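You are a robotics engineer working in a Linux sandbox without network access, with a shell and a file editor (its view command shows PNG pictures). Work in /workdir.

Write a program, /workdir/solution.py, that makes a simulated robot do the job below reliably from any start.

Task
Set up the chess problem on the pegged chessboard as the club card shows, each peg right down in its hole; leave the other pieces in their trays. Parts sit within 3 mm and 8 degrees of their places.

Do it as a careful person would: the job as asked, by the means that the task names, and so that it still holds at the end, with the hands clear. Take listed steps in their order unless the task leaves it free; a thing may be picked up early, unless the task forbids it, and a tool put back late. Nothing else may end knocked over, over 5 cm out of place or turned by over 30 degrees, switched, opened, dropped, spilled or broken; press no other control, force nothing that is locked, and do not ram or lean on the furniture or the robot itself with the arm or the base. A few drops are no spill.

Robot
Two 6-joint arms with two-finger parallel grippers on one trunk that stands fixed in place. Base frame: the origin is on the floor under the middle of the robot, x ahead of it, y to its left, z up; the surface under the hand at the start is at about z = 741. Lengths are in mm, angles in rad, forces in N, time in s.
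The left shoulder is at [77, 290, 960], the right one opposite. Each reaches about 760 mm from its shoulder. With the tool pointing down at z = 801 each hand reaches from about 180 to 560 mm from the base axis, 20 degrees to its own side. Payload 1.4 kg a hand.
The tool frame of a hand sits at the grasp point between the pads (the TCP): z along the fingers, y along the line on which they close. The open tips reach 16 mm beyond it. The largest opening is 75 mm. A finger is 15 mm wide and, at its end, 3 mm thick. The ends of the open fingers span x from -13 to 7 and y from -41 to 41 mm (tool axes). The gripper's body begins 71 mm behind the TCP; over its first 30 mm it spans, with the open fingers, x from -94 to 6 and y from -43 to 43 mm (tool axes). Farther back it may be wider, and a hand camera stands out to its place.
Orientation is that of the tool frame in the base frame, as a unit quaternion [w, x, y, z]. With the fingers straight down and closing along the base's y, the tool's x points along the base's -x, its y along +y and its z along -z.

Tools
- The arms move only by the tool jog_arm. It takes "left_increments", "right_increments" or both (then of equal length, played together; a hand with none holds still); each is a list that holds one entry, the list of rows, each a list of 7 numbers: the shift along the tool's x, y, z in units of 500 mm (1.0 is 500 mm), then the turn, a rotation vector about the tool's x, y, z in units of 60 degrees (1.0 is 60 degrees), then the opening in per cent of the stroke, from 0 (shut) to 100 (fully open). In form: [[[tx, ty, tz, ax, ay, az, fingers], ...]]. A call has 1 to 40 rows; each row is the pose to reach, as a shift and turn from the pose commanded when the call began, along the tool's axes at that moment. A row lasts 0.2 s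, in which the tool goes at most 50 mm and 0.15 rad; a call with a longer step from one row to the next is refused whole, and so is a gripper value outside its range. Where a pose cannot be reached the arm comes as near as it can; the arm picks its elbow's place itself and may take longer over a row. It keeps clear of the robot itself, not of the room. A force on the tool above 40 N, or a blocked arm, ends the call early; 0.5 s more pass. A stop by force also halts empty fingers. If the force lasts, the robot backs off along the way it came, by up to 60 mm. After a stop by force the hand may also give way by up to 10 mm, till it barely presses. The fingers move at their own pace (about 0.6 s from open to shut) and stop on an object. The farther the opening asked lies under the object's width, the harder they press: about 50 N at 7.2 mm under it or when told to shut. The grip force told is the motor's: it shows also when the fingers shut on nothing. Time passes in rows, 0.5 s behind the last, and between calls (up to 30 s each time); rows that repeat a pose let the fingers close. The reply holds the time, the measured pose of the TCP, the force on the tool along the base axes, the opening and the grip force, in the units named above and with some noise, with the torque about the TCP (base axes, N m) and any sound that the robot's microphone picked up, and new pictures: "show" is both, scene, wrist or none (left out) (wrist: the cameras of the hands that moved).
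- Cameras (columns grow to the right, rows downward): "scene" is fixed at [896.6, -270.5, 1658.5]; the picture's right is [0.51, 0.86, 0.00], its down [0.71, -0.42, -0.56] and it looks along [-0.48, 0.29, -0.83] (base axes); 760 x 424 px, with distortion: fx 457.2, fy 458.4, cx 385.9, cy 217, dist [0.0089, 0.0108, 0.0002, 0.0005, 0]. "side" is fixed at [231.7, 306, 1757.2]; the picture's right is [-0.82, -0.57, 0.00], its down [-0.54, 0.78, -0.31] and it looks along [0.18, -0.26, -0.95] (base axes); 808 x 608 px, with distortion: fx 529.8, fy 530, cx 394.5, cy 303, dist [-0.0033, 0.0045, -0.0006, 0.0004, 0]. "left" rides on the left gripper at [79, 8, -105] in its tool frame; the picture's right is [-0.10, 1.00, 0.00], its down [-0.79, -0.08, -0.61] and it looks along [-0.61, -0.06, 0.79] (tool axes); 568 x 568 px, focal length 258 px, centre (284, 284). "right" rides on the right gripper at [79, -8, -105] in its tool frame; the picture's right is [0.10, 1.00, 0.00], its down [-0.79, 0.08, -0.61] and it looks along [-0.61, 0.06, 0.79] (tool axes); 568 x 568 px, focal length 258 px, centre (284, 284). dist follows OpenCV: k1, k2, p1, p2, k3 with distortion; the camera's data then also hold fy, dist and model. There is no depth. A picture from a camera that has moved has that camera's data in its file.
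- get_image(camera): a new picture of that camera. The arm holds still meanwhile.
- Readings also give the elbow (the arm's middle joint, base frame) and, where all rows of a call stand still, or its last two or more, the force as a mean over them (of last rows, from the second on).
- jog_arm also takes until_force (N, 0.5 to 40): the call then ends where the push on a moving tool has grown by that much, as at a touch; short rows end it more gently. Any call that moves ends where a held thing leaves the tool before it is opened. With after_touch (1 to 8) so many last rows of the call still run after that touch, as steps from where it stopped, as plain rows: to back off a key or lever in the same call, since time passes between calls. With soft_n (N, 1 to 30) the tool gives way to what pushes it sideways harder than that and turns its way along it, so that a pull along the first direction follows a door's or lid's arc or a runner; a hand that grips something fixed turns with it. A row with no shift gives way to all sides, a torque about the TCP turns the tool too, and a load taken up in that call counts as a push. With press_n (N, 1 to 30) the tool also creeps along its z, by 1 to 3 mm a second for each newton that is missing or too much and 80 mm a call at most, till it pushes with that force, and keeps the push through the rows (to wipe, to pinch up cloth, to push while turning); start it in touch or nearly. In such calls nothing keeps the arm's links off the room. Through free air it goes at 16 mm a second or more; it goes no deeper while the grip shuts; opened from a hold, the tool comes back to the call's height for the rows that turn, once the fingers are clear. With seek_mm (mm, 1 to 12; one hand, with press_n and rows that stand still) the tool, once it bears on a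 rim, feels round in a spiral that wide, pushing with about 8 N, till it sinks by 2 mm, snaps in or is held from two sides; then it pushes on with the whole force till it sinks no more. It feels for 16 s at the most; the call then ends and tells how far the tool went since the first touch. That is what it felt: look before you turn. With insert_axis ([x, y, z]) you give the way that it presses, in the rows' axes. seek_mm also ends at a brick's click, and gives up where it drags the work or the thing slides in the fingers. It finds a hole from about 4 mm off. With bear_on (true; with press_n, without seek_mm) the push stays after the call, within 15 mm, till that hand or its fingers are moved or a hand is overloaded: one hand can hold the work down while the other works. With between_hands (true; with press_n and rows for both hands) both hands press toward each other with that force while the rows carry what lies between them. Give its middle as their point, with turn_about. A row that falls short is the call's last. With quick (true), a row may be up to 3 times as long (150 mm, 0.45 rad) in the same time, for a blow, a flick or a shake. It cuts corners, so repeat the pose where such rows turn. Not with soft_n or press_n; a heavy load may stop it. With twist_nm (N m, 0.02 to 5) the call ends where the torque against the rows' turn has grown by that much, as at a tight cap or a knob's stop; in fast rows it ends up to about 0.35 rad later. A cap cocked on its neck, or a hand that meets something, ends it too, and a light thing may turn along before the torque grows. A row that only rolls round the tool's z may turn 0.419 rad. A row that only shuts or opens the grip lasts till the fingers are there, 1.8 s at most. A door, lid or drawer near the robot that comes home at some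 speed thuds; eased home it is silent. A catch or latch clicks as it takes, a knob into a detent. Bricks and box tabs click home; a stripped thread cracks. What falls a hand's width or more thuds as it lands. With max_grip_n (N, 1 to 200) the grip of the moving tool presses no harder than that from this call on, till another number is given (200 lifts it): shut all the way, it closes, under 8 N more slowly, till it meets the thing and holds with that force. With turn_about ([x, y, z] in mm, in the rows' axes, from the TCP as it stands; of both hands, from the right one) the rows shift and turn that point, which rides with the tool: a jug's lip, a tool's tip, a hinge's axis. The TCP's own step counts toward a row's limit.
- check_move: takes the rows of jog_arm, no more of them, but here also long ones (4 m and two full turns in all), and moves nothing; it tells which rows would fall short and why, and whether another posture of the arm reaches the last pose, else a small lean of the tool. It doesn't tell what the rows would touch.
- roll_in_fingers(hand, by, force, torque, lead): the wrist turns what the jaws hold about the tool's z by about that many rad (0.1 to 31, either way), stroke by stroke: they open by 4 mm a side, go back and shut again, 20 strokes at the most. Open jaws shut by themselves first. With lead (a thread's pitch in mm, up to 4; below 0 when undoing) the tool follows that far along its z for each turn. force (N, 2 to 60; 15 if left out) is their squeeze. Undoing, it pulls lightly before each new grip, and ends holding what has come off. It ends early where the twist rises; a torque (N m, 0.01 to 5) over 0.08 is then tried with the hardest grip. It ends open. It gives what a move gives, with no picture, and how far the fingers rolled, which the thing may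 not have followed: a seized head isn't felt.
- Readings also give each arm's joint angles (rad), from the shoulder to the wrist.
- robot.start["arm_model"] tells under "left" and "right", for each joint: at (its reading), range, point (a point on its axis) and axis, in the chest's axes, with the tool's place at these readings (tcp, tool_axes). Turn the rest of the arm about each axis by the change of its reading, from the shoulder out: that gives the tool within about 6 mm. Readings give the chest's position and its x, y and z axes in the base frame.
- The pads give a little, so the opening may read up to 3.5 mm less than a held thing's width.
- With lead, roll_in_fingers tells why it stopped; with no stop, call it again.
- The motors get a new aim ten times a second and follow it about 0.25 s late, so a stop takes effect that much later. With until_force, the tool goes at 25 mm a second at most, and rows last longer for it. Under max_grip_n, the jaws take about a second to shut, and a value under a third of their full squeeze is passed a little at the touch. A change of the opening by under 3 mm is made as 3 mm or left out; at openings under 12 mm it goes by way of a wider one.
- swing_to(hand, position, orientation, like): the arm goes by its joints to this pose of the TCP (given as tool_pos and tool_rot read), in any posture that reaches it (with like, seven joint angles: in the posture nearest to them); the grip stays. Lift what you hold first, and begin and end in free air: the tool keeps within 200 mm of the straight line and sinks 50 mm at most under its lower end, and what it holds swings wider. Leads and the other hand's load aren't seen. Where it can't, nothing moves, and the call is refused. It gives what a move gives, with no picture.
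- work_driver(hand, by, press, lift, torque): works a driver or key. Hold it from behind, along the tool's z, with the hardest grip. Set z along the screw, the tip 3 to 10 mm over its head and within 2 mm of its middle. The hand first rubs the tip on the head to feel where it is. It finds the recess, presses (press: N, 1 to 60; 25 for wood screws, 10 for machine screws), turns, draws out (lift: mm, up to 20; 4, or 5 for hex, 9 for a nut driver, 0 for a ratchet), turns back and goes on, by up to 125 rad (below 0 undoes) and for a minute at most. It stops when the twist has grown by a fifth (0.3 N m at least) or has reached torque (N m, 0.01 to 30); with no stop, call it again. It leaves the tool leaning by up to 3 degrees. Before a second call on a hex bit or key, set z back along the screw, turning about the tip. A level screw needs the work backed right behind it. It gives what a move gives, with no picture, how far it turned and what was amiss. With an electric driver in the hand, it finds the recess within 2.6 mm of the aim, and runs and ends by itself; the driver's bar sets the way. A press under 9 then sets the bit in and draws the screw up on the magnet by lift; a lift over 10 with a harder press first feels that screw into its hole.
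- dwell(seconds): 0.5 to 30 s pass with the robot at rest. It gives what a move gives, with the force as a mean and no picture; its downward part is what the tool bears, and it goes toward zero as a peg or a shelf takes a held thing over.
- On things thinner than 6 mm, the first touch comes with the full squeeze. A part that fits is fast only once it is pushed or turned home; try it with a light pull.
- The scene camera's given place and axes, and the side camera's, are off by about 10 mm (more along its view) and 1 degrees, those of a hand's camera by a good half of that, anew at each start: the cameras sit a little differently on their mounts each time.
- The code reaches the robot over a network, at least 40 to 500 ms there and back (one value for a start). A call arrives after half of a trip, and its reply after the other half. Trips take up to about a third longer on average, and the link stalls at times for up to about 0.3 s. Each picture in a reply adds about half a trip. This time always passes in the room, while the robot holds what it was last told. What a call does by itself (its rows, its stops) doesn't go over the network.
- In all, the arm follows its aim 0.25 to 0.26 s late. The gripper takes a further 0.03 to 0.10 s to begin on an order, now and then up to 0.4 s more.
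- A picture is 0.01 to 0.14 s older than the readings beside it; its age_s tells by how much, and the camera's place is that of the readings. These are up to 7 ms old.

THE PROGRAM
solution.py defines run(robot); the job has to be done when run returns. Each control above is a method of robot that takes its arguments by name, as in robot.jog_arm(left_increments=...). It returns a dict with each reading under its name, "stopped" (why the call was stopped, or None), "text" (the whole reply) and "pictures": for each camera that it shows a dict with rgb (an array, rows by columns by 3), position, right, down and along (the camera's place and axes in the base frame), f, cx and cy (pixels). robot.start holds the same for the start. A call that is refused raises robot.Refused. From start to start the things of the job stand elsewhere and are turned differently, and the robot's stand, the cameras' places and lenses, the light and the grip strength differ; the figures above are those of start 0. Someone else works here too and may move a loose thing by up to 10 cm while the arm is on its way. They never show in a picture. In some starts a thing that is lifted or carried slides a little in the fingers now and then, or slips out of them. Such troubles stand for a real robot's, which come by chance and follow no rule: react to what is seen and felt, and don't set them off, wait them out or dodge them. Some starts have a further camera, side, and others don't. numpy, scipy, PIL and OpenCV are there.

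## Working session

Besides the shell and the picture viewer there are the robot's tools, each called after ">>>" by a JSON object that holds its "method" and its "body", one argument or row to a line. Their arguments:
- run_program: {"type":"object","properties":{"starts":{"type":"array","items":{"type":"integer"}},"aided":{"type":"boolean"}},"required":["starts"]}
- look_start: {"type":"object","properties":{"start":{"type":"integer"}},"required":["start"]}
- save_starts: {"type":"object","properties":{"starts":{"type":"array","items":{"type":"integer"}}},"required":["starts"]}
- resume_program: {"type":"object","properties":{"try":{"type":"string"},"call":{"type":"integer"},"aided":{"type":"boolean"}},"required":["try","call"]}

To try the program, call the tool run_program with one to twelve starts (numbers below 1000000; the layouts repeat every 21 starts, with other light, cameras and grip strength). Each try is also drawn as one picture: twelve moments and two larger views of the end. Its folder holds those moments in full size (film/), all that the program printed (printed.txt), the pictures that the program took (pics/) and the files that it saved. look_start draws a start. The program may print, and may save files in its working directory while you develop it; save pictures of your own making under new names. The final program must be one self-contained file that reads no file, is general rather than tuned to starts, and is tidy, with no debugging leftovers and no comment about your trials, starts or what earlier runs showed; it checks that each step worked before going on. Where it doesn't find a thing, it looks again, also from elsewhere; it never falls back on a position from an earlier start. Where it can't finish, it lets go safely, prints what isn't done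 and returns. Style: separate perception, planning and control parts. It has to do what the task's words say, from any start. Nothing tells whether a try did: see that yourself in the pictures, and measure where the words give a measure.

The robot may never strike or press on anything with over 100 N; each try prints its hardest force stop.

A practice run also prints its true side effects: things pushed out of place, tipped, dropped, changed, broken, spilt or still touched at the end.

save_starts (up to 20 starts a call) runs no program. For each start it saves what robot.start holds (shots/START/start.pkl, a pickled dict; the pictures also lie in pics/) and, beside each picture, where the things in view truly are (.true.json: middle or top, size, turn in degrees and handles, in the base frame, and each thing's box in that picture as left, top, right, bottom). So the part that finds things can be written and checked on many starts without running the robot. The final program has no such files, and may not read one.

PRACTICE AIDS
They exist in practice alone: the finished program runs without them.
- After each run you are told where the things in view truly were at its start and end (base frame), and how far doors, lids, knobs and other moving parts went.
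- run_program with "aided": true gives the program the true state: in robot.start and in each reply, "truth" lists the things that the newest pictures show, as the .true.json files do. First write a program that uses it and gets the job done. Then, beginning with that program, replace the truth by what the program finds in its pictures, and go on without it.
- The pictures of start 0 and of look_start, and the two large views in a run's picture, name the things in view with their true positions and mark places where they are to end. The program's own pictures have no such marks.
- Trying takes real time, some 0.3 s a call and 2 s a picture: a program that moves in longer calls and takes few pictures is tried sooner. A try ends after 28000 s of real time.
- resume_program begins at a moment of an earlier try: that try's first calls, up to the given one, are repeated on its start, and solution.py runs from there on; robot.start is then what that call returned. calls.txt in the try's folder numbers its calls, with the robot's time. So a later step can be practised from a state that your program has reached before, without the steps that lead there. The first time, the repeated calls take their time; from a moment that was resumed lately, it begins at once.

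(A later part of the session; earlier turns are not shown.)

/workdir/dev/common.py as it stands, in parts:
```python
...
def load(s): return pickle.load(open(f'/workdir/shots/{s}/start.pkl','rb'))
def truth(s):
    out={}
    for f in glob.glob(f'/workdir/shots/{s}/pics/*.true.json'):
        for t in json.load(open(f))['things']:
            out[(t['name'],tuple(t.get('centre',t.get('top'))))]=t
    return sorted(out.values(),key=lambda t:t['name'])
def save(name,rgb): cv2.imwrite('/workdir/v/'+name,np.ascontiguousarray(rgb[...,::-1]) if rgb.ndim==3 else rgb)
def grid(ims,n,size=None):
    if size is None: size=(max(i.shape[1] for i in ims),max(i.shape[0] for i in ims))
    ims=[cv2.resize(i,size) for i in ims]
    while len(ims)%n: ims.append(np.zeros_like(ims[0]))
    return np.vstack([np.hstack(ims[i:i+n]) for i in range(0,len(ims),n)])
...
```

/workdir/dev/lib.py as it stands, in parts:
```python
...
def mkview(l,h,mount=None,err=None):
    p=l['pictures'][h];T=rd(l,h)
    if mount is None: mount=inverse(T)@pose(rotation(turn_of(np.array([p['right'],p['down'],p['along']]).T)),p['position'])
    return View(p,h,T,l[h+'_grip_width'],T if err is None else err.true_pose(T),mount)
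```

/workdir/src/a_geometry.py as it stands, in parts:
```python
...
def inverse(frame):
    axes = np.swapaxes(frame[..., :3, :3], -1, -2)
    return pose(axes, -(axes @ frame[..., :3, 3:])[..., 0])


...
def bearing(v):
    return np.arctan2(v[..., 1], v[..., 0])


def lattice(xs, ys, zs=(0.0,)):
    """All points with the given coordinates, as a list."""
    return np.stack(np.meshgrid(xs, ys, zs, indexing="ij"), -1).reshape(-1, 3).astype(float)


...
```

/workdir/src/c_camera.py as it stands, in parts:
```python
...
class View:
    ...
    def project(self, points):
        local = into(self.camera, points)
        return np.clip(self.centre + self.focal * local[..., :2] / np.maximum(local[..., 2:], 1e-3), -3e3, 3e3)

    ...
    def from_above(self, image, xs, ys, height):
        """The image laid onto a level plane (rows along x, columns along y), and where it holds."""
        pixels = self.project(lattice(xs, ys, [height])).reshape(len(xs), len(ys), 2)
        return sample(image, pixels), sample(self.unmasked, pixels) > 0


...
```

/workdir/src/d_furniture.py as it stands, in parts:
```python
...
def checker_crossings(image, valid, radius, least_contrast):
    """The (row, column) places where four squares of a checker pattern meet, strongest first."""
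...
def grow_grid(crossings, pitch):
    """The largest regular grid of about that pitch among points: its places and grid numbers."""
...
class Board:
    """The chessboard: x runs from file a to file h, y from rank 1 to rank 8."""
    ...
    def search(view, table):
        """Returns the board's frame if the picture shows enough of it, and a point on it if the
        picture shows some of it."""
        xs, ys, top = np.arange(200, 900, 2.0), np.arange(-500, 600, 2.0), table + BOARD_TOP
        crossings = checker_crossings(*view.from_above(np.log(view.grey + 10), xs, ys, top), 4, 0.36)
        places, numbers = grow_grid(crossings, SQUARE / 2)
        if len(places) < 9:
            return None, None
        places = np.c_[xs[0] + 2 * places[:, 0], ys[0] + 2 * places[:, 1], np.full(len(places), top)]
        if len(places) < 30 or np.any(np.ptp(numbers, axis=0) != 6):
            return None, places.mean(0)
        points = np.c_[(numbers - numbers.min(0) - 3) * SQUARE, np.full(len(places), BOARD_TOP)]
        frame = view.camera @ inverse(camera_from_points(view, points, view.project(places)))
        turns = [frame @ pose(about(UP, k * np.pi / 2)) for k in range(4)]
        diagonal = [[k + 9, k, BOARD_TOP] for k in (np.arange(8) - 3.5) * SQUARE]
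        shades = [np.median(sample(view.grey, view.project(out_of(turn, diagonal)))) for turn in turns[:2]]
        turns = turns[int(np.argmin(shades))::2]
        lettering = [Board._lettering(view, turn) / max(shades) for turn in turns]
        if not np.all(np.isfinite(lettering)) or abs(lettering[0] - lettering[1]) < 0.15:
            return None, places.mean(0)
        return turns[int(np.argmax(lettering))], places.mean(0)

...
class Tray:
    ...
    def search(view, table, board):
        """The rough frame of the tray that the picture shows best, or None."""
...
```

```bash
cd /workdir && cat dev/common.py dev/kin.py dev/lib.py dev/t1.py dev/p2.py
```

```text
import json,pickle,glob,numpy as np,cv2
def load(s): return pickle.load(open(f'/workdir/shots/{s}/start.pkl','rb'))
def truth(s):
    out={}
    for f in glob.glob(f'/workdir/shots/{s}/pics/*.true.json'):
        for t in json.load(open(f))['things']:
            out[(t['name'],tuple(t.get('centre',t.get('top'))))]=t
    return sorted(out.values(),key=lambda t:t['name'])
def save(name,rgb): cv2.imwrite('/workdir/v/'+name,np.ascontiguousarray(rgb[...,::-1]) if rgb.ndim==3 else rgb)
def grid(ims,n,size=None):
    if size is None: size=(max(i.shape[1] for i in ims),max(i.shape[0] for i in ims))
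    ims=[cv2.resize(i,size) for i in ims]
    while len(ims)%n: ims.append(np.zeros_like(ims[0]))
    return np.vstack([np.hstack(ims[i:i+n]) for i in range(0,len(ims),n)])
def proj(p,X):
    X=np.asarray(X,float); d=X-np.array(p['position'])
    x=d@np.array(p['right']);y=d@np.array(p['down']);z=d@np.array(p['along'])
    x=x/z;y=y/z
    if 'dist' in p:
        k1,k2,p1,p2,k3=p['dist'];r=x*x+y*y;g=1+k1*r+k2*r*r+k3*r**3
        x,y=x*g+2*p1*x*y+p2*(r+2*x*x),y*g+p1*(r+2*y*y)+2*p2*x*y
    return np.stack([p['cx']+p['f']*x,p['cy']+p.get('fy',p['f'])*y],-1)
def ortho(p,x0,x1,y0,y1,z,res):
    xs=np.arange(x1,x0,-res);ys=np.arange(y1,y0,-res)
    X=np.stack(list(np.meshgrid(xs,ys,indexing='ij'))+[np.full((len(xs),len(ys)),z)],-1)
    uv=proj(p,X).astype(np.float32)
    return cv2.remap(p['rgb'],uv[...,0],uv[...,1],cv2.INTER_CUBIC)
import numpy as np, cv2, pickle, time
from scipy.spatial.transform import Rotation as Ro
SIDE={'left':1.0,'right':-1.0}
LIM=np.array([[-2.58309,3.01942],[-1.53589,2.05949],[0.03491,3.05433],[-1.53589,1.53589],[0.03491,3.10669],[-2.05949,2.05949]])
def rx(a): c,s=np.cos(a),np.sin(a);return np.array([[1,0,0],[0,c,-s],[0,s,c]])
def ry(a): c,s=np.cos(a),np.sin(a);return np.array([[c,0,s],[0,1,0],[-s,0,c]])
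def rz(a): c,s=np.cos(a),np.sin(a);return np.array([[c,-s,0],[s,c,0],[0,0,1]])
def pose(R,p):
    T=np.eye(4);T[:3,:3]=R;T[:3,3]=p;return T
def inv(T): return pose(T[:3,:3].T,-T[:3,:3].T@T[:3,3])
def rv(R): return Ro.from_matrix(R[:3,:3]).as_rotvec()
def ex(v): return cv2.Rodrigues(np.asarray(v,float))[0]
R0=np.array([[1,0,0],[0,0,1],[0,-1,0.]]).T
MIR=np.diag([1,-1,1,1.])
L2=np.hypot(60,245);B2=np.arctan2(60,245)
def fk(h,q):
    a=q[1]+q[2]+q[3];b=q[1]+q[2]-B2
    r=20+264*np.sin(q[1])+L2*np.sin(b)+74*np.sin(a);z=264*np.cos(q[1])+L2*np.cos(b)+74*np.cos(a)
    R=rz(-q[0])@ry(a)@rx(-q[4])@ry(q[5])@R0
    T=pose(R,np.array([60,300,960.])+rz(-q[0])@[r,0,z]+R@[44,0,166.3])
    return T if h=='left' else MIR@T@MIR
def ik(h,T):
    if h=='right':T=MIR@T@MIR
    W=T[:3,3]-T[:3,:3]@[44,0,166.3]-[60,300,960]
    q1=-np.arctan2(W[1],W[0]);M=rz(q1)@T[:3,:3]@R0.T
    q5=np.arccos(np.clip(M[1,1],-1,1));a=np.arctan2(-M[0,1],-M[2,1])%(2*np.pi);q6=np.arctan2(-M[1,0],M[1,2])
    r=np.hypot(W[0],W[1])-20-74*np.sin(a);z=W[2]-74*np.cos(a)
    c=(r*r+z*z-264**2-L2**2)/(2*264*L2)
    if abs(c)>1:return None
    e=np.arccos(c);q2=np.arctan2(r,z)-np.arctan2(L2*np.sin(e),264+L2*np.cos(e))
    q=np.array([q1,q2,e+B2,a-q2-e-B2,q5,q6])
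    return q if np.all(q>LIM[:,0]+.03) and np.all(q<LIM[:,1]-.03) else None
DOWN=np.diag([-1,1,-1.])
def down(yaw,tilt=0,side=0):
    "tilt>0: camera side lower"
    return rz(np.radians(yaw))@DOWN@rx(np.radians(side))@ry(-np.radians(tilt))
def meas(r,h):
    q=r[h+'_tool_rot'];return pose(Ro.from_quat([q[1],q[2],q[3],q[0]]).as_matrix(),r[h+'_tool_pos'])
def joints(r,h): return np.delete(np.array(r[h+'_joint angles'],float),2)
def campose(p): return pose(Ro.from_matrix(np.array([p['right'],p['down'],p['along']]).T).as_matrix(),p['position'])
class Bot:
    def __init__(s,robot):
        s.r=robot;s.last=robot.start;s.cmd={h:meas(s.last,h) for h in SIDE};s.g={h:100 for h in SIDE};s.log=[]
    def rec(s,r,tag,h):
        s.last=r;d={k:v for k,v in r.items()};d['tag']=tag;d['h']=h;d['cmd']=s.cmd[h].copy();s.log.append(d);return r
    def play(s,h,Ts,g=None,tag='',**kw):
        if g is not None:s.g[h]=g
        rows=[]
        for T in Ts:
            D=inv(s.cmd[h])@T;rows.append([*map(float,D[:3,3]/500),*map(float,rv(D)/np.radians(60)),float(s.g[h])])
        r=s.r.jog_arm(**{h+'_increments':[rows]},**kw);s.cmd[h]=Ts[-1].copy();return s.rec(r,tag,h)
    def line(s,h,T,step=35,turn=.12,hold=1,**kw):
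        A=s.cmd[h];v=rv(inv(A)@T);n=max(1,int(np.ceil(max(np.linalg.norm(T[:3,3]-A[:3,3])/step,np.linalg.norm(v)/turn))))
        return s.play(h,[pose(A[:3,:3]@ex(v*t),A[:3,3]+t*(T[:3,3]-A[:3,3])) for t in np.arange(1,n+1)/n]+[T]*hold,**kw)
    def dump(s): pickle.dump(s.log,open('log.pkl','wb'))
    def jmove(s,h,T,hold=2,**kw):
        a,b=ik(h,s.cmd[h]),ik(h,T)
        for n in range(1,38):
            Ts=[fk(h,a+t*(b-a)) for t in np.arange(n+1)/n]
            if all(np.linalg.norm(A[:3,3]-B[:3,3])<40 and np.linalg.norm(rv(inv(A)@B))<.135 for A,B in zip(Ts,Ts[1:])):break
        return s.play(h,Ts[1:]+[T]*hold,**kw)
import glob,pickle,time,sys,os
for _f in sorted(glob.glob('/workdir/src/[a-z]_*.py')): exec(compile(open(_f).read(),_f,'exec'))
from common import load,truth,save,grid
np.set_printoptions(precision=2,suppress=True,linewidth=200)
def rd(l,h):
    T=tool_at(h,np.delete(np.array(l[h+'_joint angles'],float),2));T[:3,3]=l[h+'_tool_pos'];return T
def mkview(l,h,mount=None,err=None):
    p=l['pictures'][h];T=rd(l,h)
    if mount is None: mount=inverse(T)@pose(rotation(turn_of(np.array([p['right'],p['down'],p['along']]).T)),p['position'])
    return View(p,h,T,l[h+'_grip_width'],T if err is None else err.true_pose(T),mount)
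from lib import *
L=pickle.load(open('../runs/005_start0/log.pkl','rb'))
board=Board(pose(about(UP,-97*DEG),[575,14,741]));out={}
for h in HANDS:
    W=[l for l in L if l['h']==h and l['tag']=='board']
    t=time.time();M=measure_mount([mkview(l,h) for l in W[::12]]);print(h,twist_between(mkview(W[0],h).mount,M)*[1,1,1,57,57,57],time.time()-t)
    print(twist_between(M,measure_mount([mkview(l,h) for l in W[5::17]]))*[1,1,1,57,57,57])
    o=[]
    for l in W[::6]:
        f,p=Board.search(mkview(l,h,M),741);o.append(None if f is None else (*f[:3,3].round().tolist(),round(bearing(f[:3,0])/DEG)))
    print(o)
    E=ArmErrors(h);inn=[];t=time.time()
    for l in W[12:]+W[:12]:
        v=mkview(l,h,M,E);T=v.tool
        if not E.readings:
            f,p=Board.search(v,741);v.tool=board.frame@inverse(f)@v.tool
        r=register(v,board,E.doubt(v.reading))
        if r is None:print('fail');continue
        inn.append(twist_between(T,r[0]));E.learn(v.reading,*r)
    print(np.abs(inn[1:]).mean(0)*[1,1,1,57,57,57],np.abs(inn[1:]).max(0),(time.time()-t)/len(W))
    tray=Tray(pose(about(UP,-96*DEG),[595,361,741] if h=='left' else [530,-276,741]))
    for l in W[:3]:
        f=Tray.search(mkview(l,h,M,E),741,board);print(None if f is None else (f[:3,3],bearing(f[:3,0])/DEG))
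    V=[]
    for l in W[:1]+[l for l in L if l['h']==h and 'pegged' in l['tag']]:
        v=mkview(l,h,M,E);T=v.tool;D=E.doubt(v.reading);r=register(v,tray,D)
        if r is None:print('fail');continue
        s=tray.sight(v,2);m=s.misses(v)
        if len(V)<8:print(twist_between(T,v.tool)*[1,1,1,57,57,57],np.sqrt(np.diag(D))[:3],np.sqrt(np.diag(r[1]))[:3],len(m),np.median(abs(m)).round(2),np.mean(abs(m)<1.5).round(2))
        E.learn(v.reading,*r);v.tag=l['tag'];V.append(v)
    out[h]=(M,E,tray,V)
ims=[]
for h in HANDS:
  for v in out[h][3][1::9]:
    s=out[h][2].sight(v,2);im=v.rgb.copy()
    for a,b,w in zip(v.project(s.points),s.pixels,s.weights):
        cv2.line(im,tuple(a.round().astype(int)),tuple((a+(b-a)*5).round().astype(int)),(0,255,0) if w>.1 else (255,0,0))
    ims.append(im[:400])
save('a.png',grid(ims,3))
for h in HANDS:
    for v in out[h][3]:
        for k in ('colour','grey'):v.__dict__.pop(k,None)
pickle.dump(out,open('t1.pkl','wb'))
from brd import *
from common import *
PM=pickle.load(open('/workdir/dev/pm0.pkl','rb'))
def cam0(l,h):
    P,M=PM[h];q=joints(l,h);q=q+np.radians(P['off']+(q-[.4,.8,1.1,1,1.57,0])@P['cross'])
    C=fk('left',q)@pose(M[:3,:3]@ex(np.radians(P['camr'])),M[:3,3]+P['camt'])
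    return C if h=='left' else MIR@C@MIR
def rect(rgb,C,o,a,b,ra,rb,s=10,step=5):
    u=np.arange(ra[0],ra[1],1/s);v=np.arange(rb[0],rb[1],1/s)
    X=o+u[None,:,None]*a+v[:,None,None]*b;uv=pr(C,X).astype('f4');im=cv2.remap(rgb,uv,None,cv2.INTER_CUBIC)
    im=(255*(im/255)**.7).astype('u1');ov=im.copy()
    for x in range(int(np.ceil(ra[0]/step))*step,ra[1],step):
        cv2.line(ov,(int((x-ra[0])*s),0),(int((x-ra[0])*s),9999),(0,0,255),1);cv2.putText(im,str(x),(int((x-ra[0])*s)+1,10),0,.35,(255,255,255));cv2.putText(ov,str(x),(int((x-ra[0])*s)+1,10),0,.35,(255,255,255))
    for x in range(int(np.ceil(rb[0]/step))*step,rb[1],step):
        cv2.line(ov,(0,int((x-rb[0])*s)),(9999,int((x-rb[0])*s)),(0,0,255),1)
        for i in (im,ov):cv2.putText(i,str(x),(0,int((x-rb[0])*s)-1),0,.35,(255,255,255))
    return cv2.addWeighted(im,.75,ov,.25,0)
if __name__=='__main__':
  L=pickle.load(open('../runs/005_start0/log.pkl','rb'))
  ims=[]
  for name,k,c,ax in (('white pegged king',4,[462,329,755],(175,93)),('white pegged queen',2,[588,237,758],(168,85))):
    l=[l for l in L if l['tag']==name][k];C=cam0(l,l['h']);y,t=np.radians(ax);a=np.array([np.sin(y)*np.sin(t),-np.cos(y)*np.sin(t),np.cos(t)])
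    if 'queen' in name:a[:2]*=-1
    b=np.cross(a,c-C[:3,3]);b/=np.linalg.norm(b)
    ims.append(rect(l['pictures'][l['h']]['rgb'],C,np.array(c),a,b,(-45,45),(-20,20)))
  H=[l for l in L if l['tag']=='hand']
  for k in (2,3):
    l=H[k];P,M=PM['left'];q=joints(l,'left');T=fk('left',q+np.radians(P['off']+(q-[.4,.8,1.1,1,1.57,0])@P['cross']))
    ims.append(rect(l['pictures']['right']['rgb'],cam0(l,'right'),T[:3,3],T[:3,0],T[:3,2],*(((-110,40),(-40,27),6,10) if k==2 else ((-300,300),(-240,27),1.5,20))))
  for name,k in (('white pegged rook',4),('black pegged rook',0)):
    l=[l for l in L if l['tag']==name][k];c=[595,361,758] if k else [530,-276,758];R=rz(np.radians(-96))
    ims.append(rect(l['pictures'][l['h']]['rgb'],cam0(l,l['h']),np.array(c),R[:,1],R[:,0],(-300,300),(-133,133),1.5,20))
  save('a.png',grid(ims,2))
  for s in range(21):
    T=truth(s)+truth(s+21 if s<19 else s);o=set()
    for col in ('white','black'):
        tr=[t for t in T if t['name']==col+' chessmen tray']
        if not tr:continue
        for t in T:
            if t['name'].startswith(col+' peg') and t['tilt']==0 and t['yaw']==tr[0]['yaw']: o.add(col[0]+t['name'][13:16]+str((rz(np.radians(tr[0]['yaw'])).T@(np.array(t['centre'])-tr[0]['centre']))[:2].round()))
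    if s in (0,4,6,10,14):print(sorted(o))
```

View /workdir/start0/pics/000_scene.png

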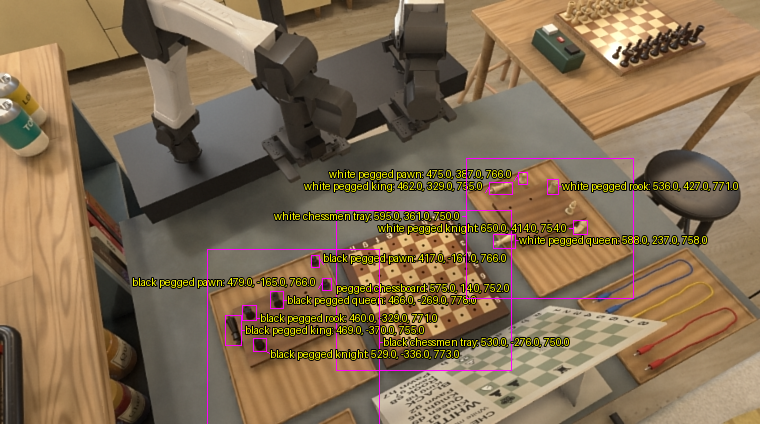

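View /workdir/start0/pics/000_left.png

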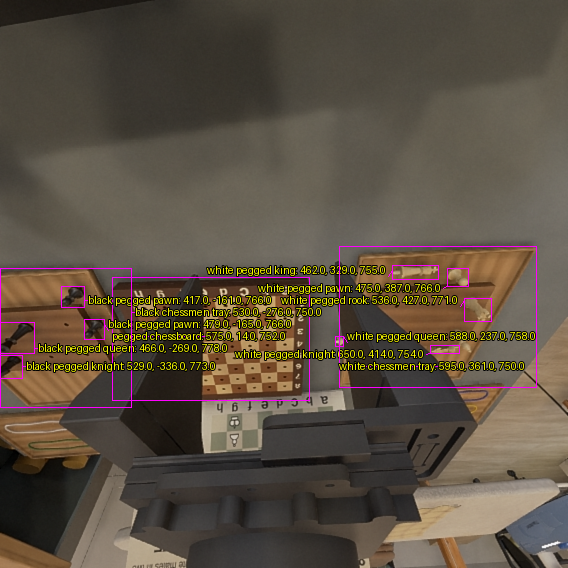

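View /workdir/start0/pics/000_side.png

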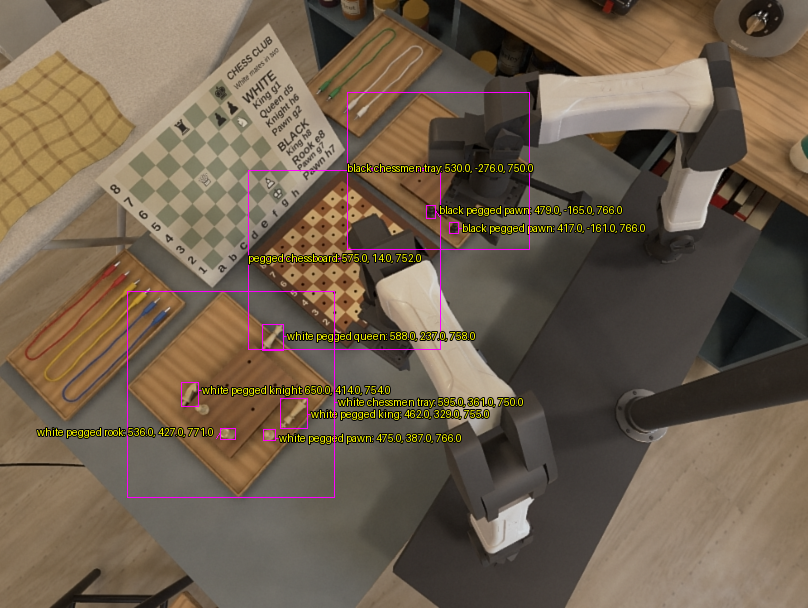

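```bash
cd /workdir/dev && python -c "
from common import *
for s in range(21):
    T=truth(s)+truth(s+21 if s<19 else s)
    print('---',s)
    seen=set()
    for t in truth(s):
        if 'peg' in t['name'] or 'chess' in t['name']:
            print(t['name'].replace('pegged ',''),t.get('centre',t.get('top')),t.get('yaw'),t.get('tilt'),end=' | ')
    print()
"; cat ../shots/0/pics/*scene.true.json | head -c 1500
```

```text
--- 0
black chessmen tray [530.0, -276.0, 750.0] -96.0 0 | black king [469.0, -370.0, 755.0] 86.0 93 | black knight [529.0, -336.0, 773.0] -96.0 0 | black pawn [417.0, -161.0, 766.0] -15.0 0 | black pawn [479.0, -165.0, 766.0] 38.0 0 | black queen [466.0, -269.0, 778.0] -96.0 0 | black rook [460.0, -329.0, 771.0] -96.0 0 | chessboard [575.0, 14.0, 752.0] -97.0 0 | white chessmen tray [595.0, 361.0, 750.0] -96.0 0 | white king [462.0, 329.0, 755.0] 175.0 93 | white knight [650.0, 414.0, 754.0] 12.0 97 | white pawn [475.0, 387.0, 766.0] 138.0 0 | white queen [588.0, 237.0, 758.0] 168.0 85 | white rook [536.0, 427.0, 771.0] -96.0 0 | 
--- 1
black chessmen tray [554.0, -295.0, 758.0] -87.0 0 | black king [649.0, -324.0, 763.0] 79.0 93 | black knight [562.0, -355.0, 781.0] -87.0 0 | black pawn [479.0, -411.0, 774.0] 172.0 0 | black pawn [505.0, -193.0, 774.0] -107.0 0 | black queen [489.0, -298.0, 787.0] -87.0 0 | black rook [492.0, -358.0, 780.0] -87.0 0 | chessboard [560.0, 30.0, 761.0] -90.0 0 | white chessmen tray [525.0, 345.0, 758.0] -87.0 0 | white bishop [527.0, 405.0, 783.0] -87.0 0 | white king [387.0, 292.0, 766.0] 85.0 86 | white knight [588.0, 371.0, 762.0] 5.0 97 | white pawn [402.0, 398.0, 774.0] 75.0 0 | white queen [479.0, 219.0, 766.0] -163.0 97 | white rook [457.0, 401.0, 780.0] -87.0 0 | 
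--- 2
black chessmen tray [561.0, -120.0, 758.0] -85.0 0 | black king [542.0, -225.0, 763.0] -96.0 93 | black knight [572.0, -179.0, 781.0] -85.0 0 | black pawn [440.0, -62.0, 774.0] -83.0 0 | black pawn [607.0, -73.0, 774.0] -28.0 0 | black queen [496.0, -126.0, 787.0] -85.0 0 | black rook [434.0, -13.0, 766.0] -126.0 79 | chessboard [521.0, 187.0, 761.0] -84.0 0 | white chessmen tray [502.0, 517.0, 758.0] -85.0 0 | white bishop [501.0, 577.0, 783.0] -85.0 0 | white king [449.0, 652.0, 764.0] -178.0 110 | white knight [502.0, 419.0, 768.0] -146.0 71 | white pawn [388.0, 486.0, 774.0] 88.0 0 | white queen [599.0, 501.0, 764.0] 53.0 92 | white rook [431.0, 571.0, 780.0] -85.0 0 | 
--- 3
black chessmen tray [591.0, -244.0, 753.0] -84.0 0 | black king [661.0, -283.0, 758.0] -52.0 93 | black knight [602.0, -303.0, 776.0] -84.0 0 | black pawn [461.0, -345.0, 769.0] 177.0 0 | black pawn [633.0, -184.0, 769.0] -44.0 0 | black queen [526.0, -250.0, 782.0] -84.0 0 | black rook [508.0, -354.0, 759.0] 70.0 92 | chessboard [540.0, 72.0, 756.0] 9.0 0 | white king [462.0, 387.0, 786.0] -84.0 0 | white knight [586.0, 301.0, 757.0] 84.0 97 | white pawn [405.0, 427.0, 769.0] 51.0 0 | white queen [578.0, 348.0, 759.0] -174.0 92 | white rook [456.0, 446.0, 775.0] -84.0 0 | 
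--- 4
black chessmen tray [566.0, -181.0, 750.0] -85.0 0 | black king [571.0, -181.0, 783.0] 140.0 0 | black knight [576.0, -240.0, 773.0] -85.0 0 | black pawn [435.0, -302.0, 766.0] -99.0 0 | black pawn [640.0, -168.0, 766.0] -112.0 0 | black queen [501.0, -187.0, 778.0] -85.0 0 | black rook [473.0, -295.0, 758.0] 10.0 82 | chessboard [518.0, 131.0, 752.0] -167.0 0 | white chessmen tray [510.0, 456.0, 750.0] -85.0 0 | white bishop [510.0, 517.0, 775.0] -85.0 0 | white king [397.0, 465.0, 755.0] -12.0 93 | white knight [508.0, 355.0, 754.0] -85.0 97 | white pawn [406.0, 383.0, 766.0] -54.0 0 | white queen [608.0, 388.0, 755.0] -66.0 92 | white rook [440.0, 511.0, 771.0] -85.0 0 | 
--- 5
black king [632.0, -170.0, 745.0] -38.0 93 | black knight [576.0, -232.0, 764.0] -92.0 0 | black pawn [442.0, -250.0, 757.0] 124.0 0 | black pawn [562.0, -282.0, 757.0] 91.0 0 | black queen [508.0, -170.0, 769.0] -92.0 0 | black rook [468.0, -99.0, 746.0] 177.0 92 | chessboard [567.0, 154.0, 743.0] 173.0 0 | white chessmen tray [594.0, 468.0, 741.0] -92.0 0 | white bishop [601.0, 527.0, 766.0] -92.0 0 | white king [456.0, 514.0, 748.0] 118.0 86 | white knight [638.0, 532.0, 751.0] -112.0 68 | white pawn [487.0, 460.0, 757.0] 69.0 0 | white queen [668.0, 445.0, 746.0] 170.0 92 | white rook [531.0, 530.0, 762.0] -92.0 0 | 
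--- 6
black chessmen tray [530.0, -231.0, 746.0] -94.0 0 | black king [613.0, -230.0, 751.0] -3.0 93 | black knight [530.0, -291.0, 769.0] -94.0 0 | black pawn [410.0, -125.0, 762.0] 178.0 0 | black pawn [525.0, -349.0, 762.0] -43.0 0 | black queen [465.0, -226.0, 774.0] -94.0 0 | black rook [437.0, -339.0, 751.0] 74.0 92 | chessboard [539.0, 88.0, 748.0] -90.0 0 | white chessmen tray [575.0, 407.0, 746.0] -94.0 0 | white bishop [585.0, 467.0, 771.0] -94.0 0 | white king [510.0, 412.0, 779.0] -94.0 0 | white knight [533.0, 306.0, 750.0] 95.0 97 | white pawn [475.0, 499.0, 762.0] 62.0 0 | white queen [667.0, 303.0, 751.0] 121.0 92 | white rook [515.0, 472.0, 767.0] -94.0 0 | 
--- 7
black chessmen tray [602.0, -299.0, 751.0] -86.0 0 | black king [691.0, -198.0, 756.0] -122.0 93 | black knight [612.0, -359.0, 774.0] -86.0 0 | black pawn [469.0, -231.0, 767.0] -69.0 0 | black pawn [548.0, -421.0, 767.0] 69.0 0 | black queen [538.0, -304.0, 780.0] -86.0 0 | black rook [477.0, -418.0, 759.0] -102.0 80 | chessboard [572.0, 12.0, 754.0] -84.0 0 | white king [422.0, 384.0, 757.0] -127.0 92 | white knight [519.0, 218.0, 759.0] -164.0 107 | white pawn [428.0, 297.0, 756.0] 104.0 100 | white queen [630.0, 328.0, 757.0] -88.0 92 | white rook [486.0, 394.0, 773.0] -86.0 0 | 
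--- 8
black chessmen tray [574.0, -259.0, 755.0] -91.0 0 | black king [677.0, -224.0, 760.0] 163.0 93 | black knight [578.0, -319.0, 778.0] -91.0 0 | black pawn [430.0, -370.0, 771.0] 135.0 0 | black pawn [523.0, -358.0, 771.0] 38.0 0 | black queen [509.0, -258.0, 784.0] -91.0 0 | black rook [470.0, -428.0, 756.0] -14.0 92 | chessboard [562.0, 47.0, 758.0] -83.0 0 | white chessmen tray [586.0, 381.0, 755.0] -91.0 0 | white bishop [593.0, 441.0, 780.0] -91.0 0 | white king [477.0, 445.0, 760.0] 3.0 93 | white knight [638.0, 368.0, 759.0] 37.0 97 | white pawn [472.0, 375.0, 771.0] 152.0 0 | white queen [548.0, 282.0, 760.0] -88.0 92 | white rook [523.0, 442.0, 777.0] -91.0 0 | 
--- 9
black king [648.0, -150.0, 759.0] 134.0 93 | black pawn [451.0, -88.0, 770.0] -47.0 0 | black pawn [619.0, -100.0, 770.0] -26.0 0 | black queen [510.0, -194.0, 783.0] -86.0 0 | black rook [445.0, -300.0, 760.0] -9.0 92 | chessboard [565.0, 155.0, 757.0] -86.0 0 | white chessmen tray [532.0, 464.0, 754.0] -86.0 0 | white bishop [533.0, 524.0, 779.0] -86.0 0 | white king [467.0, 460.0, 787.0] -86.0 0 | white knight [549.0, 601.0, 761.0] 4.0 116 | white pawn [407.0, 380.0, 759.0] -132.0 100 | white queen [478.0, 354.0, 760.0] -75.0 92 | white rook [463.0, 520.0, 776.0] -86.0 0 | 
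--- 10
black chessmen tray [606.0, -243.0, 739.0] -85.0 0 | black king [653.0, -241.0, 744.0] 1.0 93 | black knight [617.0, -302.0, 762.0] -85.0 0 | black pawn [509.0, -136.0, 755.0] 110.0 0 | black pawn [642.0, -351.0, 755.0] -28.0 0 | black queen [541.0, -249.0, 768.0] -85.0 0 | black rook [487.0, -195.0, 745.0] 12.0 92 | chessboard [565.0, 89.0, 742.0] -84.0 0 | white king [482.0, 389.0, 772.0] -85.0 0 | white knight [615.0, 326.0, 743.0] 39.0 97 | white pawn [436.0, 440.0, 755.0] 148.0 0 | white queen [557.0, 335.0, 768.0] -85.0 0 | white rook [476.0, 448.0, 761.0] -85.0 0 | 
--- 11
black king [551.0, -32.0, 757.0] -114.0 108 | black pawn [436.0, -98.0, 767.0] -127.0 0 | black pawn [557.0, -282.0, 767.0] 158.0 0 | black queen [504.0, -174.0, 779.0] -87.0 0 | black rook [490.0, -281.0, 756.0] -160.0 92 | chessboard [541.0, 151.0, 753.0] -94.0 0 | white chessmen tray [530.0, 469.0, 751.0] -87.0 0 | white bishop [531.0, 529.0, 776.0] -87.0 0 | white king [396.0, 526.0, 759.0] -60.0 85 | white knight [638.0, 421.0, 755.0] 157.0 97 | white pawn [402.0, 480.0, 767.0] 80.0 0 | white queen [538.0, 410.0, 779.0] -87.0 0 | white rook [461.0, 525.0, 772.0] -87.0 0 | 
--- 12
black king [701.0, -191.0, 762.0] 148.0 93 | black pawn [488.0, -65.0, 774.0] -5.0 0 | black pawn [586.0, -335.0, 757.0] 28.0 100 | black queen [547.0, -163.0, 786.0] -83.0 0 | black rook [554.0, -284.0, 766.0] 176.0 78 | chessboard [561.0, 154.0, 760.0] -79.0 0 | white chessmen tray [536.0, 481.0, 758.0] -83.0 0 | white bishop [534.0, 541.0, 783.0] -83.0 0 | white king [441.0, 609.0, 763.0] -165.0 110 | white knight [612.0, 417.0, 762.0] -133.0 97 | white pawn [407.0, 480.0, 762.0] 96.0 100 | white queen [605.0, 507.0, 763.0] 101.0 92 | white rook [464.0, 532.0, 779.0] -83.0 0 | 
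--- 13
black chessmen tray [551.0, -390.0, 742.0] -94.0 0 | black king [630.0, -448.0, 747.0] 21.0 93 | black knight [552.0, -450.0, 765.0] -94.0 0 | black pawn [447.0, -500.0, 758.0] -23.0 0 | black pawn [539.0, -507.0, 758.0] 137.0 0 | black queen [486.0, -385.0, 771.0] -94.0 0 | black rook [409.0, -477.0, 750.0] -74.0 80 | chessboard [563.0, -57.0, 745.0] -102.0 0 | white bishop [608.0, 308.0, 767.0] -94.0 0 | white king [465.0, 182.0, 747.0] -133.0 92 | white knight [558.0, 140.0, 746.0] -72.0 97 | white pawn [471.0, 270.0, 747.0] 70.0 100 | white queen [694.0, 179.0, 748.0] -25.0 92 | white rook [538.0, 313.0, 764.0] -94.0 0 | 
--- 14
black chessmen tray [573.0, -275.0, 746.0] -85.0 0 | black king [556.0, -412.0, 753.0] -109.0 109 | black knight [583.0, -335.0, 769.0] -85.0 0 | black pawn [503.0, -221.0, 764.0] -85.0 0 | black pawn [519.0, -401.0, 762.0] 7.0 0 | black queen [508.0, -281.0, 774.0] -85.0 0 | black rook [513.0, -340.0, 767.0] -85.0 0 | chessboard [559.0, 34.0, 748.0] -86.0 0 | white chessmen tray [519.0, 363.0, 746.0] -85.0 0 | white bishop [519.0, 423.0, 771.0] -85.0 0 | white king [455.0, 357.0, 779.0] -85.0 0 | white knight [602.0, 344.0, 750.0] 154.0 97 | white pawn [404.0, 351.0, 762.0] 171.0 0 | white queen [607.0, 420.0, 751.0] 113.0 92 | white rook [450.0, 417.0, 767.0] -85.0 0 | 
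--- 15
black chessmen tray [563.0, -241.0, 740.0] -86.0 0 | black king [532.0, -382.0, 746.0] 6.0 110 | black knight [573.0, -300.0, 763.0] -86.0 0 | black pawn [459.0, -135.0, 756.0] -141.0 0 | black pawn [547.0, -129.0, 747.0] -173.0 84 | black queen [499.0, -246.0, 768.0] -86.0 0 | black rook [451.0, -343.0, 746.0] 90.0 92 | chessboard [541.0, 74.0, 742.0] -92.0 0 | white chessmen tray [517.0, 397.0, 740.0] -86.0 0 | white king [393.0, 416.0, 748.0] 72.0 86 | white knight [573.0, 473.0, 744.0] -119.0 97 | white pawn [390.0, 336.0, 745.0] 75.0 100 | white queen [475.0, 272.0, 747.0] -11.0 87 | white rook [448.0, 452.0, 761.0] -86.0 0 | 
--- 16
black chessmen tray [571.0, -254.0, 752.0] -87.0 0 | black king [532.0, -154.0, 757.0] -89.0 93 | black knight [579.0, -313.0, 775.0] -87.0 0 | black pawn [430.0, -345.0, 768.0] -36.0 0 | black pawn [563.0, -435.0, 751.0] 1.0 100 | black queen [506.0, -257.0, 780.0] -87.0 0 | black rook [465.0, -153.0, 757.0] 87.0 92 | chessboard [574.0, 77.0, 754.0] -89.0 0 | white king [406.0, 472.0, 757.0] -47.0 93 | white knight [605.0, 356.0, 756.0] 29.0 97 | white pawn [435.0, 370.0, 768.0] 69.0 0 | white queen [521.0, 278.0, 757.0] -104.0 92 | white rook [471.0, 442.0, 773.0] -87.0 0 | 
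--- 17
black king [625.0, -216.0, 755.0] -58.0 86 | black knight [569.0, -204.0, 770.0] -86.0 0 | black pawn [442.0, -85.0, 763.0] -109.0 0 | black pawn [629.0, -73.0, 763.0] -51.0 0 | black queen [495.0, -149.0, 776.0] -86.0 0 | black rook [463.0, -256.0, 753.0] -113.0 92 | chessboard [526.0, 165.0, 750.0] -78.0 0 | white chessmen tray [516.0, 494.0, 747.0] -86.0 0 | white king [394.0, 460.0, 752.0] -40.0 93 | white knight [584.0, 480.0, 751.0] 10.0 97 | white pawn [397.0, 530.0, 763.0] 134.0 0 | white queen [566.0, 556.0, 753.0] 32.0 92 | white rook [448.0, 549.0, 769.0] -86.0 0 | 
--- 18
black chessmen tray [565.0, -260.0, 748.0] -93.0 0 | black king [531.0, -127.0, 756.0] -52.0 73 | black knight [567.0, -321.0, 771.0] -93.0 0 | black pawn [437.0, -361.0, 764.0] -88.0 0 | black pawn [582.0, -372.0, 764.0] 38.0 0 | black queen [500.0, -257.0, 777.0] -93.0 0 | black rook [497.0, -317.0, 770.0] -93.0 0 | chess clock [111.0, 827.0, 752.0] 177.0 0 | chessboard [577.0, 71.0, 751.0] -99.0 0 | white chessmen tray [601.0, 379.0, 748.0] -93.0 0 | white bishop [610.0, 438.0, 773.0] -93.0 0 | white king [536.0, 382.0, 781.0] -93.0 0 | white knight [663.0, 410.0, 752.0] 94.0 97 | white pawn [467.0, 316.0, 753.0] 38.0 100 | white queen [565.0, 266.0, 754.0] -77.0 92 | white rook [540.0, 442.0, 770.0] -93.0 0 | 
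--- 19
black chessmen tray [563.0, -191.0, 754.0] -92.0 0 | black king [547.0, -293.0, 758.0] -103.0 93 | black knight [565.0, -252.0, 777.0] -92.0 0 | black pawn [494.0, -74.0, 770.0] -89.0 0 | black pawn [535.0, -23.0, 753.0] 178.0 100 | black queen [498.0, -189.0, 782.0] -92.0 0 | black rook [426.0, -311.0, 763.0] -4.0 94 | chessboard [585.0, 133.0, 756.0] -94.0 0 | white king [468.0, 423.0, 758.0] -34.0 93 | white knight [669.0, 493.0, 758.0] -19.0 97 | white pawn [457.0, 475.0, 758.0] 106.0 100 | white queen [558.0, 341.0, 759.0] -73.0 92 | white rook [524.0, 511.0, 775.0] -92.0 0 | 
--- 20
black chessmen tray [566.0, -317.0, 755.0] -89.0 0 | black king [656.0, -251.0, 760.0] -74.0 93 | black knight [571.0, -377.0, 778.0] -89.0 0 | black pawn [455.0, -198.0, 771.0] -172.0 0 | black pawn [568.0, -419.0, 771.0] -54.0 0 | black queen [501.0, -318.0, 784.0] -89.0 0 | black rook [501.0, -378.0, 777.0] -89.0 0 | chessboard [583.0, -7.0, 758.0] -87.0 0 | white chessmen tray [560.0, 323.0, 755.0] -89.0 0 | white bishop [565.0, 383.0, 780.0] -89.0 0 | white king [445.0, 340.0, 760.0] 178.0 93 | white knight [628.0, 242.0, 759.0] 171.0 97 | white pawn [448.0, 246.0, 771.0] 138.0 0 | white queen [541.0, 181.0, 760.0] 138.0 77 | white rook [495.0, 382.0, 777.0] -89.0 0 | 
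{"time_s": 0.0, "things": [{"name": "pegged chessboard", "centre": [575.0, 14.0, 752.0], "size": [280.0, 280.0, 22.0], "yaw": -97.0, "tilt": 0, "foot_top_z": [741.0, 763.0], "box": [336, 210, 511, 370]}, {"name": "white pegged king", "centre": [462.0, 329.0, 755.0], "size": [19.0, 19.0, 69.0], "yaw": 175.0, "tilt": 93, "foot_top_z": [742.0, 767.0], "box": [489, 182, 512, 194]}, {"name": "white pegged pawn", "centre": [475.0, 387.0, 766.0], "size": [19.0, 19.0, 39.0], "yaw": 138.0, "tilt": 0, "foot_top_z": [746.0, 785.0], "box": [518, 172, 527, 184]}, {"name": "white pegged knight", "centre": [650.0, 414.0, 754.0], "size": [19.0, 19.0, 49.0], "yaw": 12.0, "tilt": 97, "foot_top_z": [740.0, 768.0], "box": [573, 220, 587, 234]}, {"name": "white pegged queen", "centre": [588.0, 237.0, 758.0], "size": [19.0, 19.0, 60.0], "yaw": 168.0, "tilt": 85, "foot_top_z": [742.0, 773.0], "box": [493, 234, 515, 248]}, {"name": "black pegged pawn", "centre": [417.0, -161.0, 766.0], "size": [19.0, 19.0, 39.0], "yaw": -15.0, "tilt": 0, "foot_top_z": [746.0, 785.0], "box": [311, 255, 319, 267]}, {"name": "black pegged rook", "centre": [460.0, -329.0, 771.0], "size": [19.0, 19.0, 46.0], "yaw": -96.0, "tilt": 0, "foot_top_z": [748.0, 794.0], "box": [242, 305, 256, 320]}, {"name": "black pegged king", "centre": [469.0, -370.0, 755.0], "size": [19.0, 19.0, 69.0], "yaw": 86.0, "tilt": 93, "foot_top_z": [742.0, 767.0], "box": [225, 315, 241, 345]}, {"name": "black pegged pawn", "centre": [479.0, -165.0, 
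```

```bash
cd /workdir/dev && cat > t2.py <<'E'
from lib import *
ims=[]
for run in ('003_start0','003_start5','005_start0'):
    L=pickle.load(open(f'../runs/{run}/log.pkl','rb'))
    W=[l for l in L if l.get('pictures') and l['h'] in l['pictures']]
    print(run,len(W),sorted(set(l['tag'] for l in W)))
    for l in (W[::max(1,len(W)//4)][:4] if '003' in run else W[:24:6]):
        v=mkview(l,l['h']);table=741 if 'start0' in run else 732
        xs, ys, top = np.arange(200, 900, 2.0), np.arange(-500, 600, 2.0), table + BOARD_TOP
        c = checker_crossings(*v.from_above(np.log(v.grey + 10), xs, ys, top), 4, 0.36)
        p,n=grow_grid(c,15);f,_=Board.search(v,table)
        print(len(c),len(p),np.ptp(n,axis=0) if len(n) else None,None if f is None else (f[:3,3],bearing(f[:3,0])/DEG))
        im=v.rgb.copy()
        for P,col in ((c,(255,0,0)),(p,(0,255,0))):
            for a in v.project(np.c_[xs[0]+2*P[:,0],ys[0]+2*P[:,1],np.full(len(P),top)]):cv2.circle(im,tuple(a.round().astype(int)),2,col,-1)
        ims.append(im[:420])
save('a.png',grid(ims,4,(426,315)))
E
python t2.py
```

```text
003_start0 55 ['board', 'fing', 'start']
50 23 [6. 8.] None
70 44 [8. 8.] None
80 48 [8. 6.] None
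77 45 [6. 6.] (array([573.01,   7.87, 749.45]), np.float64(-102.59371776838374))
003_start5 55 ['board', 'fing', 'start']
32 29 [6. 6.] None
75 48 [11. 11.] None
73 46 [10.  6.] None
92 51 [6. 8.] None
005_start0 173 ['black pegged king', 'black pegged knight', 'black pegged pawn', 'black pegged queen', 'black pegged rook', 'board', 'hand', 'white pegged king', 'white pegged knight', 'white pegged pawn', 'white pegged queen', 'white pegged rook']
66 37 [10. 12.] None
74 39 [8. 9.] None
88 51 [8. 6.] None
49 29 [8. 9.] None
```

View /workdir/v/a.png

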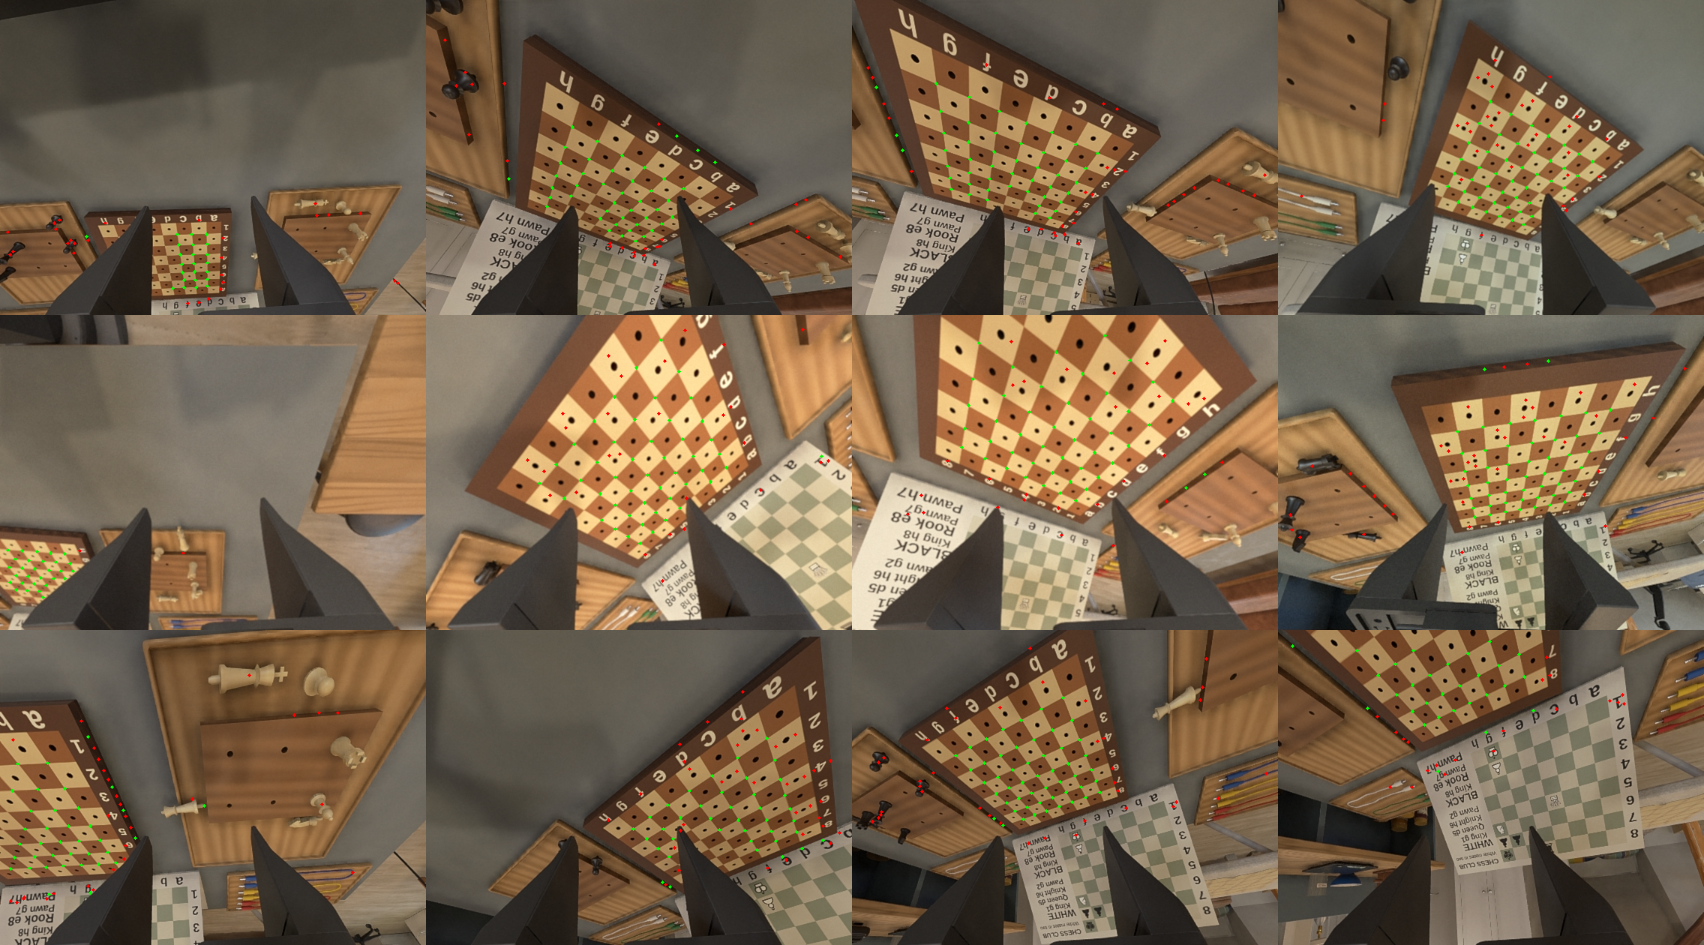

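```bash
cd /workdir && python - <<'E'
p='src/d_furniture.py';s=open(p).read()
old=s[s.index("        if len(places) < 9:\n"):s.index("        frame = view.camera @ inverse(camera_from_points")]
new='''        if len(places) < 12:
            return None, None
        windows = np.abs(numbers - lattice(range(-6, 7), range(-6, 7))[:, None, :2]).max(-1) <= 3
        second, first = np.argsort(windows.sum(1))[-2:]
        places, numbers = places[windows[first]], numbers[windows[first]]
        places = np.c_[xs[0] + 2 * places[:, 0], ys[0] + 2 * places[:, 1], np.full(len(places), top)]
        if len(places) < max(30, windows[second].sum() + 2):
            return None, places.mean(0)
        points = np.c_[(numbers - numbers.min(0) - 3) * SQUARE, np.full(len(places), BOARD_TOP)]
'''
s=s.replace(old,new);open(p,'w').write(s)
E
cd dev && python t2.py && python t1.py
```

```text
003_start0 55 ['board', 'fing', 'start']
50 23 [6. 8.] None
70 44 [8. 8.] (array([586.03, -14.83, 771.52]), np.float64(-96.63436863835233))
80 48 [8. 6.] (array([589.01, -16.48, 773.36]), np.float64(-96.9631478663088))
77 45 [6. 6.] (array([573.01,   7.87, 749.45]), np.float64(-102.59371776838374))
003_start5 55 ['board', 'fing', 'start']
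32 29 [6. 6.] None
75 48 [11. 11.] (array([556.37, 143.26, 742.88]), np.float64(169.93410481803735))
73 46 [10.  6.] (array([562.12, 136.54, 743.75]), np.float64(169.74950411096816))
92 51 [6. 8.] (array([570.  , 170.88, 739.18]), np.float64(175.11033330535312))
005_start0 173 ['black pegged king', 'black pegged knight', 'black pegged pawn', 'black pegged queen', 'black pegged rook', 'board', 'hand', 'white pegged king', 'white pegged knight', 'white pegged pawn', 'white pegged queen', 'white pegged rook']
66 37 [10. 12.] None
74 39 [8. 9.] (array([568.46, -19.5 , 760.24]), np.float64(-96.56935629133383))
88 51 [8. 6.] (array([583.6 , -20.5 , 768.97]), np.float64(-96.64845894243044))
49 29 [8. 9.] None
left [ 3.45  9.16  6.53 -1.07  0.2  -0.07] 0.19614505767822266
[ 0.01 -0.17 -0.03  0.01  0.01 -0.09]
[None, (577.0, -7.0, 754.0, -96), (590.0, -5.0, 760.0, -96), None, (584.0, 2.0, 757.0, -96), (584.0, -3.0, 757.0, -96), (580.0, -3.0, 755.0, -97), (589.0, -2.0, 757.0, -96), (585.0, -1.0, 756.0, -96)]
[0.49 0.63 0.53 0.07 0.09 0.09] [3.71 4.33 5.44 0.01 0.01 0.  ] 0.09620255452615244
(array([590.  , 361.54, 741.  ]), np.float64(-96.0))
(array([590.  , 361.01, 741.  ]), np.float64(-96.0))
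None
[ 2.14  0.25  0.2   0.23  0.07 -0.51] [0.67 0.67 0.72] [0.28 0.38 0.41] 164 0.12 1.0
[-0.16 -0.17  0.36  0.17  0.28 -0.37] [1.01 1.01 1.05] [0.16 0.31 0.2 ] 177 0.25 0.99
[-0.66  1.51 -0.42 -0.63  0.13 -0.27] [1.43 1.41 1.39] [0.14 0.27 0.2 ] 105 0.17 0.98
[-0.53 -4.89 -0.25  0.03 -0.33 -0.25] [1.99 1.9  1.92] [0.15 0.23 0.25] 135 0.14 0.99
[-3.3   0.61 -0.22  0.08  0.02  0.29] [1.06 1.04 1.08] [0.23 0.31 0.2 ] 146 0.16 0.98
[-2.16 -1.74 -0.68 -0.08  0.15 -0.43] [0.93 0.95 0.94] [0.16 0.41 0.26] 138 0.1 0.94
[-1.1   0.03 -0.12 -0.04 -0.13 -0.07] [0.79 0.82 0.81] [0.19 0.42 0.31] 193 0.13 0.99
[-3.4   4.55 -0.73 -0.45  0.27  0.52] [0.93 0.9  0.9 ] [0.16 0.35 0.18] 170 0.21 0.99
right [-6.21  0.71  9.32 -0.11 -0.3   0.01] 0.25690293312072754
[-0.01 -0.06  0.04 -0.03 -0.02 -0.02]
[None, (572.0, 6.0, 741.0, -102), (581.0, 18.0, 744.0, -102), None, (585.0, 7.0, 743.0, -103), (582.0, 14.0, 745.0, -102), None, None, (583.0, 13.0, 743.0, -102)]
[0.39 0.65 0.33 0.06 0.07 0.1 ] [1.9  2.77 1.11 0.   0.01 0.01] 0.1434547636244032
(array([ 530.  , -276.78,  741.  ]), np.float64(-96.0))
(array([ 530.  , -274.79,  741.  ]), np.float64(-96.0))
None
[-1.96 -0.58  1.23  0.07  0.16 -0.61] [0.68 0.68 0.73] [0.4  0.54 0.24] 110 0.11 0.98
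[-0.65  0.07  0.75 -0.07  0.01 -0.69] [0.64 0.64 0.65] [0.23 0.32 0.46] 109 0.08 1.0
[-0.58  0.23 -0.21 -0.02  0.06 -0.09] [1.66 1.61 1.64] [0.17 0.19 0.22] 194 0.1 0.97
[-0.9  -0.7   1.73 -0.03  0.16 -0.6 ] [1.03 0.99 1.03] [6.24 7.65 1.35] 55 0.07 1.0
[-0.29  1.58 -0.43  0.02 -0.04  0.17] [0.98 0.95 0.98] [0.29 0.28 0.38] 117 0.12 1.0
[ 0.44 -1.39 -0.08 -0.05  0.11  0.04] [0.93 0.92 0.96] [0.51 0.36 0.47] 75 0.09 1.0
[-1.1   1.01  0.62 -0.02 -0.14  0.13] [0.75 0.74 0.77] [0.28 0.36 0.49] 161 0.17 1.0
[-1.16  0.2  -0.66  0.25 -0.29 -0.17] [0.98 0.99 1.  ] [0.41 0.38 0.29] 89 0.12 1.0
```

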